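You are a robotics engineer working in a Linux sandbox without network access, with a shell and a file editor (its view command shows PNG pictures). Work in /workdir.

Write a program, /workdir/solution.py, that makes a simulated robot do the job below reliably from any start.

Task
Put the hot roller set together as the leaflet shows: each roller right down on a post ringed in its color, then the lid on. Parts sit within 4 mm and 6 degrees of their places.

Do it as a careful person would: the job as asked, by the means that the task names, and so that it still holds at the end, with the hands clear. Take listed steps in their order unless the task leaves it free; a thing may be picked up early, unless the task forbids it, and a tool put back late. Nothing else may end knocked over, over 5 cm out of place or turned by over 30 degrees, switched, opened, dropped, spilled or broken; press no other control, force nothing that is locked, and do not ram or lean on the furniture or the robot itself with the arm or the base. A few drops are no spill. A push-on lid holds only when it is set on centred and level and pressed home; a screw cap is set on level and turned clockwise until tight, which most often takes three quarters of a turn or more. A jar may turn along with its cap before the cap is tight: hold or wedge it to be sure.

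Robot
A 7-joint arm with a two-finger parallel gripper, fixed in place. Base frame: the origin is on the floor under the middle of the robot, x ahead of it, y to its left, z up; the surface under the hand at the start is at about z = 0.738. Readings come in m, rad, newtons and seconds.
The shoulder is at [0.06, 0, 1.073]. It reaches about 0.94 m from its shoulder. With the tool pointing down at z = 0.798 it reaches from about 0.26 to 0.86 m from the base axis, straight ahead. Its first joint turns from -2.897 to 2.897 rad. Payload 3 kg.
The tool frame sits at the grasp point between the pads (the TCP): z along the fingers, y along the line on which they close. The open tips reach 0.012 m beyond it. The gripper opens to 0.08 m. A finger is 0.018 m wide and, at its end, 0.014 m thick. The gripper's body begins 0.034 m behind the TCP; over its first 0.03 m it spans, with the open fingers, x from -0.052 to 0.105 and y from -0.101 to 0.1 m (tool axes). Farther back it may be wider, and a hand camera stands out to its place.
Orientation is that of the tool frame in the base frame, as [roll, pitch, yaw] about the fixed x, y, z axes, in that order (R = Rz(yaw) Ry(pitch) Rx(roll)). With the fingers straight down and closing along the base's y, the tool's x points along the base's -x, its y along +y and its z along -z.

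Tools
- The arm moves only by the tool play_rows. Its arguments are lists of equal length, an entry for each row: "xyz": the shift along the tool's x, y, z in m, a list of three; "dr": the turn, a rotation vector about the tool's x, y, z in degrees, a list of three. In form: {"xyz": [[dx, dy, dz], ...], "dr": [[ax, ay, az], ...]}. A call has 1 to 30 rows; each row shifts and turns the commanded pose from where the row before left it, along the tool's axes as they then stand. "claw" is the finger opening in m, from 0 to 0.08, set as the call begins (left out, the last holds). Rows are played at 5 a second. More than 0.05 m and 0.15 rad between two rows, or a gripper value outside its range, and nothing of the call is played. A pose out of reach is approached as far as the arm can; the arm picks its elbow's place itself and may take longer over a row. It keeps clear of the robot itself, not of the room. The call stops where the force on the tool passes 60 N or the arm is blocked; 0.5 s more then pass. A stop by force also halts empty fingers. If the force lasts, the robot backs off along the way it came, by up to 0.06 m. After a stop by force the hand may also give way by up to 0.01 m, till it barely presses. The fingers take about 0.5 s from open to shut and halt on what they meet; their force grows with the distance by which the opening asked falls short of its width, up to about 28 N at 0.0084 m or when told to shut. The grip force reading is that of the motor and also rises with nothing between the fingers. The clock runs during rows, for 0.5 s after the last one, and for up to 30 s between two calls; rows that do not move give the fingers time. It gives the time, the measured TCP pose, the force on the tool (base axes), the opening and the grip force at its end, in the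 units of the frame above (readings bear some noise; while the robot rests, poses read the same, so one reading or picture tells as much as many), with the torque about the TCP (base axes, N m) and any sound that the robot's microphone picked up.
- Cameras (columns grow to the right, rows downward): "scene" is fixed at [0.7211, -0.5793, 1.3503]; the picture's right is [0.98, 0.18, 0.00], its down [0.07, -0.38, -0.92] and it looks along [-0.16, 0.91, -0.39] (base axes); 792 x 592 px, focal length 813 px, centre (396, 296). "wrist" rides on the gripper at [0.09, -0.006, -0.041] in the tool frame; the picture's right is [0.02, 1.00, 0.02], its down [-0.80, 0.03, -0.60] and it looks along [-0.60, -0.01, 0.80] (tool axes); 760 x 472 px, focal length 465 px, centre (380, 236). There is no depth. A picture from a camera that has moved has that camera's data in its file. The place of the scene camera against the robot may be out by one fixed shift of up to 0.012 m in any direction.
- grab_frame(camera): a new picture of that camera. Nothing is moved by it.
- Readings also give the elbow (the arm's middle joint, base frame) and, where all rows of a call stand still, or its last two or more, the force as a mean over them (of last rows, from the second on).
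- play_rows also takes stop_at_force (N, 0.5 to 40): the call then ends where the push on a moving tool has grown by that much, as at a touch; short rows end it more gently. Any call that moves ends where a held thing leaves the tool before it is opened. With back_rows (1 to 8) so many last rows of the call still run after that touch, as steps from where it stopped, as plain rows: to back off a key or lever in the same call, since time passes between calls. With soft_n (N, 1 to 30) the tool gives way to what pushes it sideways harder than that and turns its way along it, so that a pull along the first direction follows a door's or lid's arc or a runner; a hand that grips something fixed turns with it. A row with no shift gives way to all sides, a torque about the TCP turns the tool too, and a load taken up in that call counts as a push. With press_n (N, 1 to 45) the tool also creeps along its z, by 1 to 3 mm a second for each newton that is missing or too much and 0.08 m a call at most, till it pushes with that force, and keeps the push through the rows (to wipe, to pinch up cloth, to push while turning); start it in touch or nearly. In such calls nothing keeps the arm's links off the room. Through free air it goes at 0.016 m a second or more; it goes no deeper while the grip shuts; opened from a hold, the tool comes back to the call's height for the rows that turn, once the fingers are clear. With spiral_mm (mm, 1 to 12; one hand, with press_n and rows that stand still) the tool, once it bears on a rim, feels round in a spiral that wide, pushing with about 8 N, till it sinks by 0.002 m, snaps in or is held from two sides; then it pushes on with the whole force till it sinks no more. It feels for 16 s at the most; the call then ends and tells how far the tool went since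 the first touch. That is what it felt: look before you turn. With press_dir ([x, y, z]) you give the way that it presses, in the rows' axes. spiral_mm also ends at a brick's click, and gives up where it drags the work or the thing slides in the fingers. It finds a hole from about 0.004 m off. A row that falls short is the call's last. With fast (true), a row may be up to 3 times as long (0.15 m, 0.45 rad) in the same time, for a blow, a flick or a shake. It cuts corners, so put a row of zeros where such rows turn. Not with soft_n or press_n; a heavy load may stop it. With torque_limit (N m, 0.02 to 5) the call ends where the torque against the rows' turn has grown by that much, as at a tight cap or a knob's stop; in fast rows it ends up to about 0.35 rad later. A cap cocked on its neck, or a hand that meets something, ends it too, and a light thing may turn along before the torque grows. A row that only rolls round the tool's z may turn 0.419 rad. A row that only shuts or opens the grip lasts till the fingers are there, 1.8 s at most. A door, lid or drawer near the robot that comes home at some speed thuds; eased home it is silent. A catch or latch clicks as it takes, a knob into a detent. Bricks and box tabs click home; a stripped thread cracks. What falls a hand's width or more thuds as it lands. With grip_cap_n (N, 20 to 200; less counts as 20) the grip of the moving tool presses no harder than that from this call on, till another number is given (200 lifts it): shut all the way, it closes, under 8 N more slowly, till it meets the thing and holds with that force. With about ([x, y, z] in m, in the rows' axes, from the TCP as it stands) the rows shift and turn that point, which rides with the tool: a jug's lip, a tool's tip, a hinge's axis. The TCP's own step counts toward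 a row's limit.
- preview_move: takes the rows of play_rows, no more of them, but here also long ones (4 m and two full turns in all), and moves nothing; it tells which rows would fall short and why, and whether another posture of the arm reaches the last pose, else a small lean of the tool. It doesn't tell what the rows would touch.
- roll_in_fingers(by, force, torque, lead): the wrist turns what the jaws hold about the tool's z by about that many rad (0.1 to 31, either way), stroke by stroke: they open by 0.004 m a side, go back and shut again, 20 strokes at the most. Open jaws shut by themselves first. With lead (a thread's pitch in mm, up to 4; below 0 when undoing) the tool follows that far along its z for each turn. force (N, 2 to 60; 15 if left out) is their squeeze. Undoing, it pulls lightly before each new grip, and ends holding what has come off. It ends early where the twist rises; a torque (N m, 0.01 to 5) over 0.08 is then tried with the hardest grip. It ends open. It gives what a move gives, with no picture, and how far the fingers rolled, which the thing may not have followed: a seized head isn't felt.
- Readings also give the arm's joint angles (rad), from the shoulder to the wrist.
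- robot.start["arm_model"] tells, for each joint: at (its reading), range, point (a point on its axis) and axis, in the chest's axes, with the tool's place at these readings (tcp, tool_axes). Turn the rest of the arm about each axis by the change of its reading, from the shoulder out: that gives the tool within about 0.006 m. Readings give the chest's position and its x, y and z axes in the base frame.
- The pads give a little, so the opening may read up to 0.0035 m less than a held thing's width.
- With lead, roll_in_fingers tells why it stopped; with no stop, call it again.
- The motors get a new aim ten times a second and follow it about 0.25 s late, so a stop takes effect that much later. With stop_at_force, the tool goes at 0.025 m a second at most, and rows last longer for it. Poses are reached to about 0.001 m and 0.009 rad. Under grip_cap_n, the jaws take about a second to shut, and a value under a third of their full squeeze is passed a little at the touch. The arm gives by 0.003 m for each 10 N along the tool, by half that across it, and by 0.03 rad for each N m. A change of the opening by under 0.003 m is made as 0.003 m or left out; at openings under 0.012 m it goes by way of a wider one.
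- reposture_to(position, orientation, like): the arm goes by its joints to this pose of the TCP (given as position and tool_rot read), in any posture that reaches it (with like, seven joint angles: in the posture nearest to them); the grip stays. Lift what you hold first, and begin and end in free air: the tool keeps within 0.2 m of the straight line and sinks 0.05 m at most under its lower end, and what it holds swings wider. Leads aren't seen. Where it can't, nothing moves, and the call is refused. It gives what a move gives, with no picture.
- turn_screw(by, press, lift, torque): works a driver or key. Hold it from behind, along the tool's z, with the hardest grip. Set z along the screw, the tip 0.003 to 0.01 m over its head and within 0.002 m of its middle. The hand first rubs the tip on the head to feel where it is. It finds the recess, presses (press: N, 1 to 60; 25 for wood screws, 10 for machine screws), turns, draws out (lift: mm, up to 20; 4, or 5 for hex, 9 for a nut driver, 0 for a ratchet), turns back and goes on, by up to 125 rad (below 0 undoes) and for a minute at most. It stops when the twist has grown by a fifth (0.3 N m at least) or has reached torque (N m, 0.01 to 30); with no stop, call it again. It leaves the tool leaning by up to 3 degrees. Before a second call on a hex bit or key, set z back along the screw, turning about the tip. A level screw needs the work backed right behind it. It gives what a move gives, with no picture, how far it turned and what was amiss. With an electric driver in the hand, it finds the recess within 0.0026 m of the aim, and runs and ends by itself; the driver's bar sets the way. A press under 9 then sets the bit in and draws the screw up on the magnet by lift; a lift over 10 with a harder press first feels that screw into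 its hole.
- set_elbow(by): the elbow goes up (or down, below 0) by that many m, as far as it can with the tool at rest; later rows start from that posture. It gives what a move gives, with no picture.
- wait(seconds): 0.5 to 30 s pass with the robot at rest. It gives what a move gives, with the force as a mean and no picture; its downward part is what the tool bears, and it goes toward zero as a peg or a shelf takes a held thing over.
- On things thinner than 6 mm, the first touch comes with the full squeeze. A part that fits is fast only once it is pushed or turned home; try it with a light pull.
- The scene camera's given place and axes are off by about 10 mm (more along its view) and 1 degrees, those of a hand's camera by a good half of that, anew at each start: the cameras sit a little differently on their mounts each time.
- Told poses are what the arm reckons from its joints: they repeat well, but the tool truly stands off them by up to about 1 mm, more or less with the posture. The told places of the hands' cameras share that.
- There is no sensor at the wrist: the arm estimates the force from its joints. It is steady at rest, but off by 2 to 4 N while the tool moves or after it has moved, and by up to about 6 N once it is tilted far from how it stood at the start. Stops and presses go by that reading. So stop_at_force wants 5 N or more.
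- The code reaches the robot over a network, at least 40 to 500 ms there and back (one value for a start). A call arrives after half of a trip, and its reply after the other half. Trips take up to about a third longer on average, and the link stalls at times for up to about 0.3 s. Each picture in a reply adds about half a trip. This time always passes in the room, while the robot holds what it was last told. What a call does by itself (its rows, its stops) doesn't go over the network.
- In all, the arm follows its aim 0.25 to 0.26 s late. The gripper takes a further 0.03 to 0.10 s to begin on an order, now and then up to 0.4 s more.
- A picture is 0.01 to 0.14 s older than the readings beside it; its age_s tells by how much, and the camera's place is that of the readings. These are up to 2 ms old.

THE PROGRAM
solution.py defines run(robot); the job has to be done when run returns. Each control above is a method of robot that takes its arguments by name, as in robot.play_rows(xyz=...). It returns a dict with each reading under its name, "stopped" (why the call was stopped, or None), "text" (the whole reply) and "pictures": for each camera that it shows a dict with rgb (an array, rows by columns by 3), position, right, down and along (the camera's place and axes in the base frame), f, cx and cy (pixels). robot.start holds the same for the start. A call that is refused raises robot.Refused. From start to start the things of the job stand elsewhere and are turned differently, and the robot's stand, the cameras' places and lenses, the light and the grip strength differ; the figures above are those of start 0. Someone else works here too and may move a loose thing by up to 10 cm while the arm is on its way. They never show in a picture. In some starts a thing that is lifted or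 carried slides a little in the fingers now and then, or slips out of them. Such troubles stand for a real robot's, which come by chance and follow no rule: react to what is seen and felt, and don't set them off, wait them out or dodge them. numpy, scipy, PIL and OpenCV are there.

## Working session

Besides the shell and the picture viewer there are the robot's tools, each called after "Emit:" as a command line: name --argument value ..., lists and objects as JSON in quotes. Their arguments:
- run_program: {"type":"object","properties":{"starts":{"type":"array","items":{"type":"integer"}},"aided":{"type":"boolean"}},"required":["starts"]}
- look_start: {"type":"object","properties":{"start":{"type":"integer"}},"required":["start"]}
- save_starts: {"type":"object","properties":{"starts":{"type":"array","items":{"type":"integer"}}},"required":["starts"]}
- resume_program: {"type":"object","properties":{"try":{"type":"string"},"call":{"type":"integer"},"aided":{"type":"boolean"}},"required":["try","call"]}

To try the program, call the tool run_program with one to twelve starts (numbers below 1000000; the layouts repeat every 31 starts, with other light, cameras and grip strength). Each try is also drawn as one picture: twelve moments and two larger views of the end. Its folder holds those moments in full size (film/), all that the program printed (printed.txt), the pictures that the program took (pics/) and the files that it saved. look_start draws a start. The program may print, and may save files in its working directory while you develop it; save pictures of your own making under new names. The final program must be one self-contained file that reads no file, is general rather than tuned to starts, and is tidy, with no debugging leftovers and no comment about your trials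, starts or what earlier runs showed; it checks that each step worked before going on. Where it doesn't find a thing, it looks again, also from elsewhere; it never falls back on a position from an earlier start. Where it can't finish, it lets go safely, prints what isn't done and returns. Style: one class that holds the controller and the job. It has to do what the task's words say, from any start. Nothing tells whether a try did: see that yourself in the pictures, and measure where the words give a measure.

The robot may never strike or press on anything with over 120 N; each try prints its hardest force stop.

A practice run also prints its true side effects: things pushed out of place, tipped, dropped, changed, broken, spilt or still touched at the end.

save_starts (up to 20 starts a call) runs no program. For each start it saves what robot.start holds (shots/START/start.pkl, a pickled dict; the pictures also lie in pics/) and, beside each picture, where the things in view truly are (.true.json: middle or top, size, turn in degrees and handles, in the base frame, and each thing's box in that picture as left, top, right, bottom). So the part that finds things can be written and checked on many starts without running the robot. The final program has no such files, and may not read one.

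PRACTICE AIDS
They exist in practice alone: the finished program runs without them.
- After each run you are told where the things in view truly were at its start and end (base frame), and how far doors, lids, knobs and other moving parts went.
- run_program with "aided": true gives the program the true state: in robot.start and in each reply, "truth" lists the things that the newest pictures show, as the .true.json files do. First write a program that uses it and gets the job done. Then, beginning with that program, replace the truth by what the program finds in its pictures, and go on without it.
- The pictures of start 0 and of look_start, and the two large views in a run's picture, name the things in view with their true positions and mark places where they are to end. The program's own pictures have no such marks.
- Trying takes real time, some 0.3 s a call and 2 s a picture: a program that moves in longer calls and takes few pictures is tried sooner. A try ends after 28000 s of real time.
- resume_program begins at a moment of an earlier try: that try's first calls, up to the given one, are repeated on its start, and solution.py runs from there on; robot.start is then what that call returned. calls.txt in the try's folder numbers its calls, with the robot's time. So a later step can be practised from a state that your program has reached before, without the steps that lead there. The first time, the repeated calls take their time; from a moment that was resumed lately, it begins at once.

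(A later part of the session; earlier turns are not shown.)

Emit:
run_program --starts '[260,261,262,263,264,265,266,267,268,269,270,271]' --aided false

```text
start 260: the program ran to its end; ended at 267 s after 169 calls; force stops 0; side effects: none; picture: runs/035_start260/film.png
truly, at the start (base frame, m): small pink roller middle [0.585, -0.119, 0.784], turned 105.0 degrees; small pink roller middle [0.681, -0.224, 0.784], turned 120.0 degrees; medium teal roller middle [0.786, -0.219, 0.784], turned 139.0 degrees; medium teal roller middle [0.698, -0.092, 0.784], turned -141.0 degrees; large purple roller middle [0.584, -0.22, 0.784], turned -158.0 degrees; large purple roller middle [0.769, -0.14, 0.784], turned -118.0 degrees; heater lid middle [0.691, 0.277, 0.802], turned 178.0 degrees; roller heater middle [0.679, 0.053, 0.799], turned -88.0 degrees; roller board middle [0.689, 0.054, 0.75], turned -88.0 degrees
truly, at the end (base frame, m): small pink roller middle [0.648, 0.108, 0.831], turned 104.0 degrees; small pink roller middle [0.708, 0.11, 0.831], turned 139.0 degrees; medium teal roller middle [0.65, 0.059, 0.831], turned 123.0 degrees; medium teal roller middle [0.71, 0.06, 0.831], turned -157.0 degrees; large purple roller middle [0.65, 0.001, 0.831], turned -173.0 degrees; large purple roller middle [0.711, 0.003, 0.831], turned -149.0 degrees; heater lid middle [0.679, 0.053, 0.84], turned 92.0 degrees; roller heater middle [0.679, 0.053, 0.799], turned -88.0 degrees; roller board middle [0.689, 0.054, 0.75], turned -88.0 degrees; roller leaflet middle [0.959, 0.027, 0.88], turned -89.0 degrees
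Done: all six rollers are down on their posts and the lid is on.

start 261: the program ran to its end; ended at 329 s after 187 calls; force stops 0; side effects: none; picture: runs/035_start261/film.png
truly, at the start (base frame, m): small pink roller middle [0.551, -0.199, 0.774], turned 165.0 degrees; small pink roller middle [0.644, -0.321, 0.774], turned -124.0 degrees; medium teal roller middle [0.757, -0.334, 0.774], turned -171.0 degrees; medium teal roller middle [0.678, -0.202, 0.774], turned -162.0 degrees; large purple roller middle [0.591, -0.312, 0.774], turned -115.0 degrees; large purple roller middle [0.769, -0.203, 0.774], turned 7.0 degrees; heater lid middle [0.633, 0.205, 0.791], turned -107.0 degrees; roller heater middle [0.659, -0.044, 0.789], turned -92.0 degrees; roller board middle [0.669, -0.044, 0.74], turned -92.0 degrees
truly, at the end (base frame, m): small pink roller middle [0.631, 0.011, 0.82], turned 165.0 degrees; small pink roller middle [0.691, 0.01, 0.82], turned -139.0 degrees; medium teal roller middle [0.63, -0.038, 0.82], turned -156.0 degrees; medium teal roller middle [0.689, -0.04, 0.82], turned -177.0 degrees; large purple roller middle [0.628, -0.095, 0.82], turned -130.0 degrees; large purple roller middle [0.687, -0.097, 0.82], turned -24.0 degrees; heater lid middle [0.658, -0.045, 0.829], turned -92.0 degrees; roller heater middle [0.659, -0.044, 0.789], turned -92.0 degrees; roller board middle [0.669, -0.044, 0.74], turned -92.0 degrees; roller leaflet middle [0.941, -0.108, 0.87], turned -92.0 degrees
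Setback: it is no longer where it was seen.
Done: all six rollers are down on their posts and the lid is on.

start 262: the program ran to its end; ended at 265 s after 170 calls; force stops 0; side effects: none; picture: runs/035_start262/film.png
truly, at the start (base frame, m): small pink roller middle [0.572, -0.138, 0.778], turned -52.0 degrees; small pink roller middle [0.676, -0.27, 0.778], turned -113.0 degrees; medium teal roller middle [0.746, -0.282, 0.778], turned 142.0 degrees; medium teal roller middle [0.675, -0.178, 0.778], turned 11.0 degrees; large purple roller middle [0.588, -0.249, 0.778], turned -98.0 degrees; large purple roller middle [0.775, -0.189, 0.778], turned -27.0 degrees; heater lid middle [0.639, 0.244, 0.795], turned -167.0 degrees
truly, at the end (base frame, m): small pink roller middle [0.643, 0.068, 0.824], turned -52.0 degrees; small pink roller middle [0.703, 0.067, 0.824], turned -144.0 degrees; medium teal roller middle [0.643, 0.02, 0.824], turned 157.0 degrees; medium teal roller middle [0.702, 0.018, 0.824], turned -34.0 degrees; large purple roller middle [0.643, -0.038, 0.824], turned -113.0 degrees; large purple roller middle [0.702, -0.038, 0.824], turned -57.0 degrees; heater lid middle [0.672, 0.014, 0.833], turned -91.0 degrees; roller heater middle [0.672, 0.013, 0.793], turned -91.0 degrees; roller board middle [0.682, 0.013, 0.745], turned -91.0 degrees; roller leaflet middle [0.957, 0.014, 0.874], turned -92.0 degrees
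Done: all six rollers are down on their posts and the lid is on.

start 263: the program ran to its end; ended at 322 s after 187 calls; force stops 0; side effects: none; picture: runs/035_start263/film.png
truly, at the start (base frame, m): small pink roller middle [0.598, -0.095, 0.782], turned 47.0 degrees; small pink roller middle [0.671, -0.278, 0.782], turned 52.0 degrees; medium teal roller middle [0.741, -0.264, 0.782], turned -179.0 degrees; medium teal roller middle [0.668, -0.154, 0.782], turned -91.0 degrees; large purple roller middle [0.592, -0.255, 0.782], turned 154.0 degrees; large purple roller middle [0.762, -0.156, 0.782], turned 100.0 degrees; heater lid middle [0.641, 0.295, 0.8], turned 48.0 degrees; roller heater middle [0.666, 0.034, 0.797], turned -87.0 degrees
truly, at the end (base frame, m): small pink roller middle [0.633, 0.088, 0.829], turned 46.0 degrees; small pink roller middle [0.694, 0.092, 0.829], turned 36.0 degrees; medium teal roller middle [0.696, 0.041, 0.829], turned -178.0 degrees; medium teal roller middle [0.636, 0.038, 0.829], turned -150.0 degrees; large purple roller middle [0.639, -0.021, 0.829], turned 139.0 degrees; large purple roller middle [0.7, -0.018, 0.829], turned 70.0 degrees; heater lid middle [0.667, 0.034, 0.839], turned 93.0 degrees; roller heater middle [0.666, 0.034, 0.797], turned -87.0 degrees; roller board middle [0.675, 0.034, 0.748], turned -87.0 degrees; roller leaflet middle [0.944, 0.076, 0.878], turned -88.0 degrees
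Setback: it is no longer where it was seen.
Done: all six rollers are down on their posts and the lid is on.

start 264: the program ran to its end; ended at 360 s after 173 calls; force stops 0; side effects: none; picture: runs/035_start264/film.png
truly, at the start (base frame, m): small pink roller middle [0.495, 0.351, 0.781], turned 166.0 degrees; small pink roller middle [0.638, 0.298, 0.781], turned -45.0 degrees; medium teal roller middle [0.725, 0.374, 0.781], turned 156.0 degrees; medium teal roller middle [0.558, 0.398, 0.781], turned -107.0 degrees; large purple roller middle [0.579, 0.305, 0.781], turned 47.0 degrees; large purple roller middle [0.624, 0.51, 0.781], turned -172.0 degrees; heater lid middle [0.266, 0.779, 0.799], turned -112.0 degrees
truly, at the end (base frame, m): small pink roller middle [0.446, 0.596, 0.828], turned -149.0 degrees; small pink roller middle [0.4, 0.556, 0.828], turned -45.0 degrees; medium teal roller middle [0.479, 0.557, 0.828], turned -143.0 degrees; medium teal roller middle [0.433, 0.517, 0.828], turned -106.0 degrees; large purple roller middle [0.471, 0.473, 0.828], turned 15.0 degrees; large purple roller middle [0.517, 0.512, 0.828], turned -127.0 degrees; heater lid middle [0.459, 0.531, 0.838], turned -50.0 degrees; roller heater middle [0.459, 0.533, 0.797], turned -49.0 degrees; roller board middle [0.466, 0.539, 0.747], turned -49.0 degrees; roller leaflet middle [0.684, 0.701, 0.877], turned -48.0 degrees
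Done: all six rollers are down on their posts and the lid is on.

start 265: the program ran to its end; ended at 305 s after 171 calls; force stops 0; side effects: none; picture: runs/035_start265/film.png
truly, at the start (base frame, m): small pink roller middle [0.593, -0.015, 0.774], turned -117.0 degrees; small pink roller middle [0.647, -0.159, 0.774], turned -98.0 degrees; medium teal roller middle [0.726, -0.162, 0.774], turned -61.0 degrees; medium teal roller middle [0.656, -0.051, 0.774], turned -103.0 degrees; large purple roller middle [0.578, -0.141, 0.774], turned 129.0 degrees; large purple roller middle [0.732, -0.061, 0.774], turned 5.0 degrees; heater lid middle [0.629, 0.402, 0.792], turned -72.0 degrees
truly, at the end (base frame, m): small pink roller middle [0.682, 0.188, 0.821], turned -178.0 degrees; small pink roller middle [0.621, 0.189, 0.821], turned -127.0 degrees; medium teal roller middle [0.681, 0.137, 0.821], turned -61.0 degrees; medium teal roller middle [0.621, 0.138, 0.821], turned -103.0 degrees; large purple roller middle [0.62, 0.078, 0.821], turned 99.0 degrees; large purple roller middle [0.681, 0.077, 0.821], turned -26.0 degrees; heater lid middle [0.652, 0.131, 0.831], turned -91.0 degrees; roller heater middle [0.651, 0.131, 0.789], turned -91.0 degrees; roller board middle [0.66, 0.131, 0.739], turned -91.0 degrees; roller leaflet middle [0.921, 0.145, 0.869], turned -90.0 degrees
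Done: all six rollers are down on their posts and the lid is on.

start 266: the program ran to its end; ended at 306 s after 169 calls; force stops 0; side effects: none; picture: runs/035_start266/film.png
truly, at the start (base frame, m): small pink roller middle [0.567, -0.17, 0.777], turned 59.0 degrees; small pink roller middle [0.632, -0.345, 0.777], turned 111.0 degrees; medium teal roller middle [0.738, -0.354, 0.777], turned 102.0 degrees; medium teal roller middle [0.66, -0.226, 0.777], turned -69.0 degrees; large purple roller middle [0.564, -0.341, 0.777], turned 3.0 degrees; large purple roller middle [0.745, -0.26, 0.777], turned -109.0 degrees; heater lid middle [0.631, 0.184, 0.795], turned 77.0 degrees; roller heater middle [0.665, -0.046, 0.793], turned -92.0 degrees; roller board middle [0.675, -0.047, 0.743], turned -92.0 degrees
truly, at the end (base frame, m): small pink roller middle [0.636, 0.013, 0.825], turned 90.0 degrees; small pink roller middle [0.698, 0.01, 0.825], turned 141.0 degrees; medium teal roller middle [0.635, -0.039, 0.825], turned 102.0 degrees; medium teal roller middle [0.697, -0.041, 0.825], turned -83.0 degrees; large purple roller middle [0.633, -0.099, 0.825], turned -12.0 degrees; large purple roller middle [0.695, -0.101, 0.825], turned -140.0 degrees; heater lid middle [0.665, -0.047, 0.835], turned 88.0 degrees; roller heater middle [0.665, -0.046, 0.793], turned -92.0 degrees; roller board middle [0.675, -0.047, 0.743], turned -92.0 degrees; roller leaflet middle [0.941, -0.125, 0.873], turned -92.0 degrees
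Done: all six rollers are down on their posts and the lid is on.

start 267: the program ran to its end; ended at 269 s after 169 calls; force stops 0; side effects: none; picture: runs/035_start267/film.png
truly, at the start (base frame, m): small pink roller middle [0.486, 0.44, 0.767], turned 65.0 degrees; small pink roller middle [0.646, 0.408, 0.767], turned 126.0 degrees; medium teal roller middle [0.702, 0.484, 0.767], turned 35.0 degrees; medium teal roller middle [0.535, 0.491, 0.767], turned -179.0 degrees; large purple roller middle [0.565, 0.378, 0.767], turned -104.0 degrees; large purple roller middle [0.628, 0.543, 0.767], turned -47.0 degrees; heater lid middle [0.218, 0.761, 0.783], turned 48.0 degrees
truly, at the end (base frame, m): small pink roller middle [0.399, 0.67, 0.811], turned 95.0 degrees; small pink roller middle [0.359, 0.629, 0.811], turned 170.0 degrees; medium teal roller middle [0.434, 0.635, 0.811], turned 50.0 degrees; medium teal roller middle [0.394, 0.595, 0.811], turned -165.0 degrees; large purple roller middle [0.434, 0.556, 0.811], turned -45.0 degrees; large purple roller middle [0.474, 0.597, 0.811], turned -2.0 degrees; heater lid middle [0.418, 0.612, 0.821], turned 135.0 degrees; roller heater middle [0.418, 0.611, 0.781], turned -44.0 degrees; roller board middle [0.425, 0.618, 0.734], turned -44.0 degrees; roller leaflet middle [0.567, 0.85, 0.864], turned -43.0 degrees
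Done: all six rollers are down on their posts and the lid is on.

start 268: the program ran to its end; ended at 313 s after 170 calls; force stops 0; side effects: none; picture: runs/035_start268/film.png
truly, at the start (base frame, m): small pink roller middle [0.561, 0.001, 0.774], turned -105.0 degrees; small pink roller middle [0.658, -0.148, 0.774], turned -73.0 degrees; medium teal roller middle [0.765, -0.1, 0.774], turned -35.0 degrees; medium teal roller middle [0.666, -0.034, 0.774], turned 97.0 degrees; large purple roller middle [0.571, -0.153, 0.774], turned -8.0 degrees; large purple roller middle [0.762, -0.039, 0.774], turned 99.0 degrees; heater lid middle [0.605, 0.416, 0.792], turned 141.0 degrees; roller heater middle [0.64, 0.138, 0.789], turned -83.0 degrees; roller board middle [0.65, 0.14, 0.74], turned -83.0 degrees
truly, at the end (base frame, m): small pink roller middle [0.604, 0.191, 0.821], turned -75.0 degrees; small pink roller middle [0.663, 0.198, 0.821], turned -60.0 degrees; medium teal roller middle [0.61, 0.14, 0.821], turned -31.0 degrees; medium teal roller middle [0.67, 0.148, 0.821], turned 97.0 degrees; large purple roller middle [0.616, 0.082, 0.821], turned 52.0 degrees; large purple roller middle [0.676, 0.09, 0.821], turned 54.0 degrees; heater lid middle [0.64, 0.139, 0.831], turned 97.0 degrees; roller heater middle [0.64, 0.138, 0.789], turned -83.0 degrees; roller board middle [0.65, 0.14, 0.74], turned -83.0 degrees; roller leaflet middle [0.914, 0.213, 0.87], turned -83.0 degrees
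Done: all six rollers are down on their posts and the lid is on.

start 269: the program ran to its end; ended at 338 s after 170 calls; force stops 0; side effects: none; picture: runs/035_start269/film.png
truly, at the start (base frame, m): small pink roller middle [0.559, 0.055, 0.769], turned 47.0 degrees; small pink roller middle [0.661, -0.076, 0.769], turned 0.0 degrees; medium teal roller middle [0.742, -0.104, 0.769], turned 1.0 degrees; medium teal roller middle [0.646, 0.034, 0.769], turned -99.0 degrees; large purple roller middle [0.564, -0.097, 0.769], turned 46.0 degrees; large purple roller middle [0.733, 0.0, 0.769], turned -55.0 degrees; heater lid middle [0.643, 0.477, 0.786], turned 16.0 degrees; roller heater middle [0.634, 0.183, 0.784], turned -83.0 degrees
truly, at the end (base frame, m): small pink roller middle [0.598, 0.235, 0.815], turned 77.0 degrees; small pink roller middle [0.657, 0.241, 0.815], turned -15.0 degrees; medium teal roller middle [0.663, 0.192, 0.815], turned 0.0 degrees; medium teal roller middle [0.605, 0.186, 0.815], turned -116.0 degrees; large purple roller middle [0.611, 0.129, 0.815], turned 106.0 degrees; large purple roller middle [0.669, 0.136, 0.815], turned -100.0 degrees; heater lid middle [0.635, 0.184, 0.824], turned 97.0 degrees; roller heater middle [0.634, 0.183, 0.784], turned -83.0 degrees; roller board middle [0.644, 0.184, 0.736], turned -83.0 degrees; roller leaflet middle [0.912, 0.216, 0.866], turned -83.0 degrees
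Done: all six rollers are down on their posts and the lid is on.

start 270: the program ran to its end; ended at 267 s after 172 calls; force stops 0; side effects: none; picture: runs/035_start270/film.png
truly, at the start (base frame, m): small pink roller middle [0.576, 0.012, 0.773], turned 32.0 degrees; small pink roller middle [0.705, -0.102, 0.773], turned -58.0 degrees; medium teal roller middle [0.761, -0.112, 0.773], turned -123.0 degrees; medium teal roller middle [0.685, 0.025, 0.773], turned -117.0 degrees; large purple roller middle [0.56, -0.11, 0.773], turned 77.0 degrees; large purple roller middle [0.765, 0.009, 0.773], turned -83.0 degrees; heater lid middle [0.632, 0.449, 0.791], turned 173.0 degrees
truly, at the end (base frame, m): small pink roller middle [0.64, 0.215, 0.821], turned 47.0 degrees; small pink roller middle [0.701, 0.217, 0.821], turned -73.0 degrees; medium teal roller middle [0.702, 0.167, 0.821], turned -122.0 degrees; medium teal roller middle [0.642, 0.164, 0.821], turned -147.0 degrees; large purple roller middle [0.645, 0.105, 0.821], turned 137.0 degrees; large purple roller middle [0.705, 0.108, 0.821], turned -110.0 degrees; heater lid middle [0.672, 0.16, 0.83], turned 92.0 degrees; roller heater middle [0.673, 0.159, 0.789], turned -88.0 degrees; roller board middle [0.682, 0.16, 0.739], turned -88.0 degrees; roller leaflet middle [0.949, 0.19, 0.869], turned -86.0 degrees
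Done: all six rollers are down on their posts and the lid is on.

start 271: the program ran to its end; ended at 326 s after 169 calls; force stops 0; side effects: none; picture: runs/035_start271/film.png
truly, at the start (base frame, m): small pink roller middle [0.585, 0.064, 0.771], turned 72.0 degrees; small pink roller middle [0.716, -0.108, 0.771], turned 151.0 degrees; medium teal roller middle [0.765, -0.066, 0.771], turned -121.0 degrees; medium teal roller middle [0.676, 0.022, 0.771], turned -37.0 degrees; large purple roller middle [0.583, -0.095, 0.771], turned -100.0 degrees; large purple roller middle [0.77, 0.021, 0.771], turned 96.0 degrees; heater lid middle [0.629, 0.418, 0.788], turned -10.0 degrees; roller heater middle [0.667, 0.199, 0.786], turned -85.0 degrees; roller board middle [0.677, 0.2, 0.736], turned -85.0 degrees
truly, at the end (base frame, m): small pink roller middle [0.632, 0.253, 0.818], turned 102.0 degrees; small pink roller middle [0.692, 0.258, 0.818], turned 150.0 degrees; medium teal roller middle [0.697, 0.207, 0.818], turned 150.0 degrees; medium teal roller middle [0.637, 0.202, 0.818], turned -36.0 degrees; large purple roller middle [0.642, 0.143, 0.818], turned -40.0 degrees; large purple roller middle [0.702, 0.149, 0.818], turned 51.0 degrees; heater lid middle [0.667, 0.199, 0.828], turned -85.0 degrees; roller heater middle [0.667, 0.199, 0.786], turned -85.0 degrees; roller board middle [0.677, 0.2, 0.736], turned -85.0 degrees; roller leaflet middle [0.934, 0.189, 0.866], turned -84.0 degrees
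Done: all six rollers are down on their posts and the lid is on.
```

```bash
cd /workdir && for d in runs/033_start238 runs/034_* runs/035_*; do echo "$d regrips=$(awk '{printf "%s ",$4}' $d/calls.txt | grep -o 'grab_frame play_rows preview_move' | wc -l) $(grep -h Setback $d/printed.txt | tr '\n' ' ')"; done; cmp solution.py dev/final_v3.py && echo same
```

```text
runs/033_start238 regrips=1 
runs/034_start248 regrips=0 
runs/034_start249 regrips=0 Setback: it is no longer where it was seen. 
runs/034_start250 regrips=0 Setback: it is no longer where it was seen. 
runs/034_start251 regrips=0 
runs/034_start252 regrips=0 Setback: it is no longer where it was seen. 
runs/034_start253 regrips=0 
runs/034_start254 regrips=0 Setback: it is no longer where it was seen. 
runs/034_start255 regrips=0 
runs/034_start256 regrips=0 
runs/034_start257 regrips=0 
runs/034_start258 regrips=0 
runs/034_start259 regrips=0 
runs/035_start260 regrips=0 
runs/035_start261 regrips=0 Setback: it is no longer where it was seen. 
runs/035_start262 regrips=0 
runs/035_start263 regrips=0 Setback: it is no longer where it was seen. 
runs/035_start264 regrips=0 
runs/035_start265 regrips=0 
runs/035_start266 regrips=0 
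runs/035_start267 regrips=0 
runs/035_start268 regrips=0 
runs/035_start269 regrips=0 
runs/035_start270 regrips=0 
runs/035_start271 regrips=0 
same
```

View /workdir/runs/034_start254/film.png

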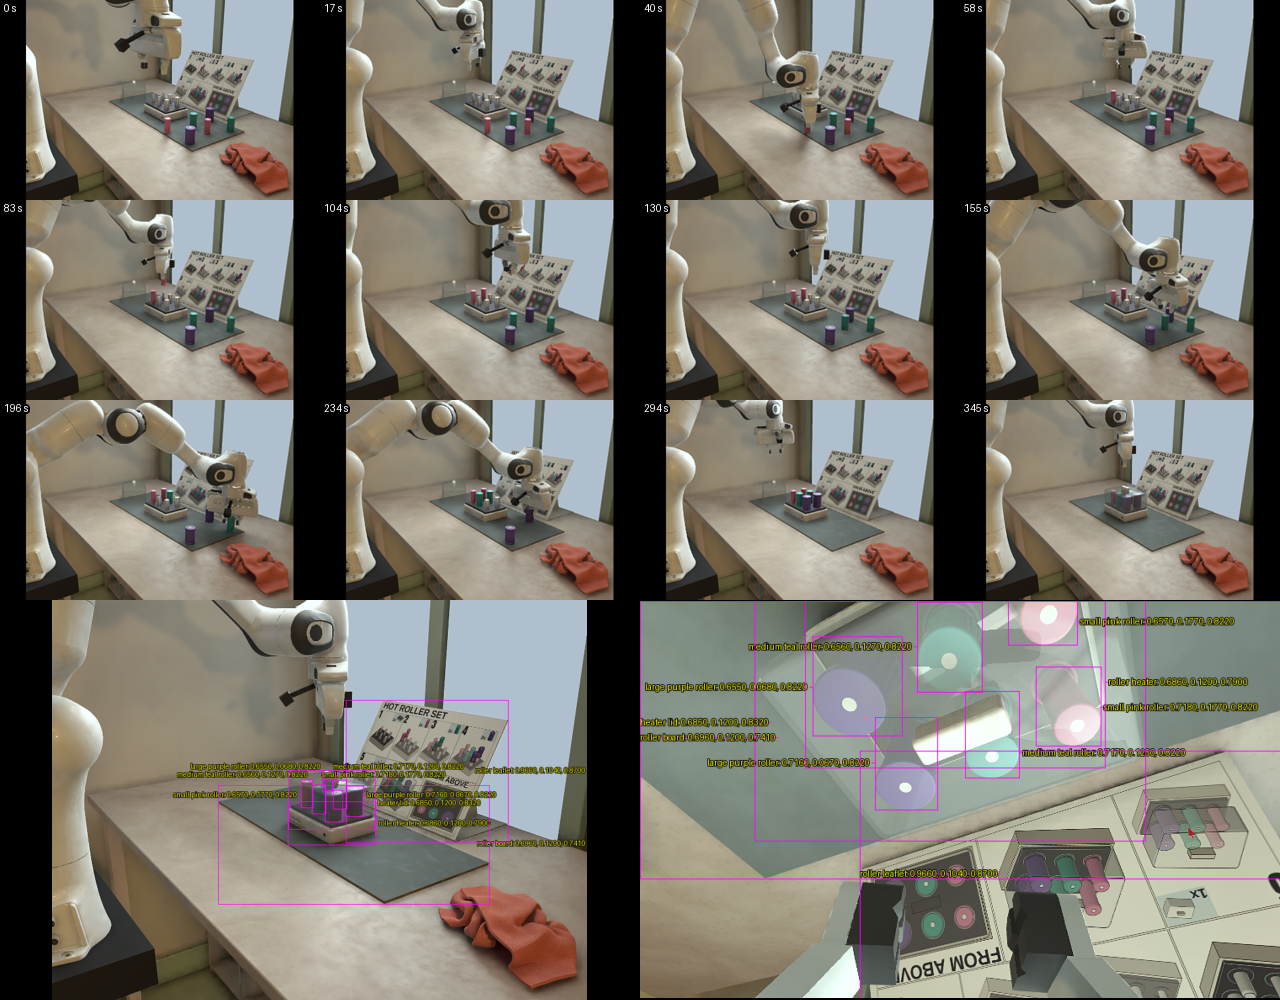

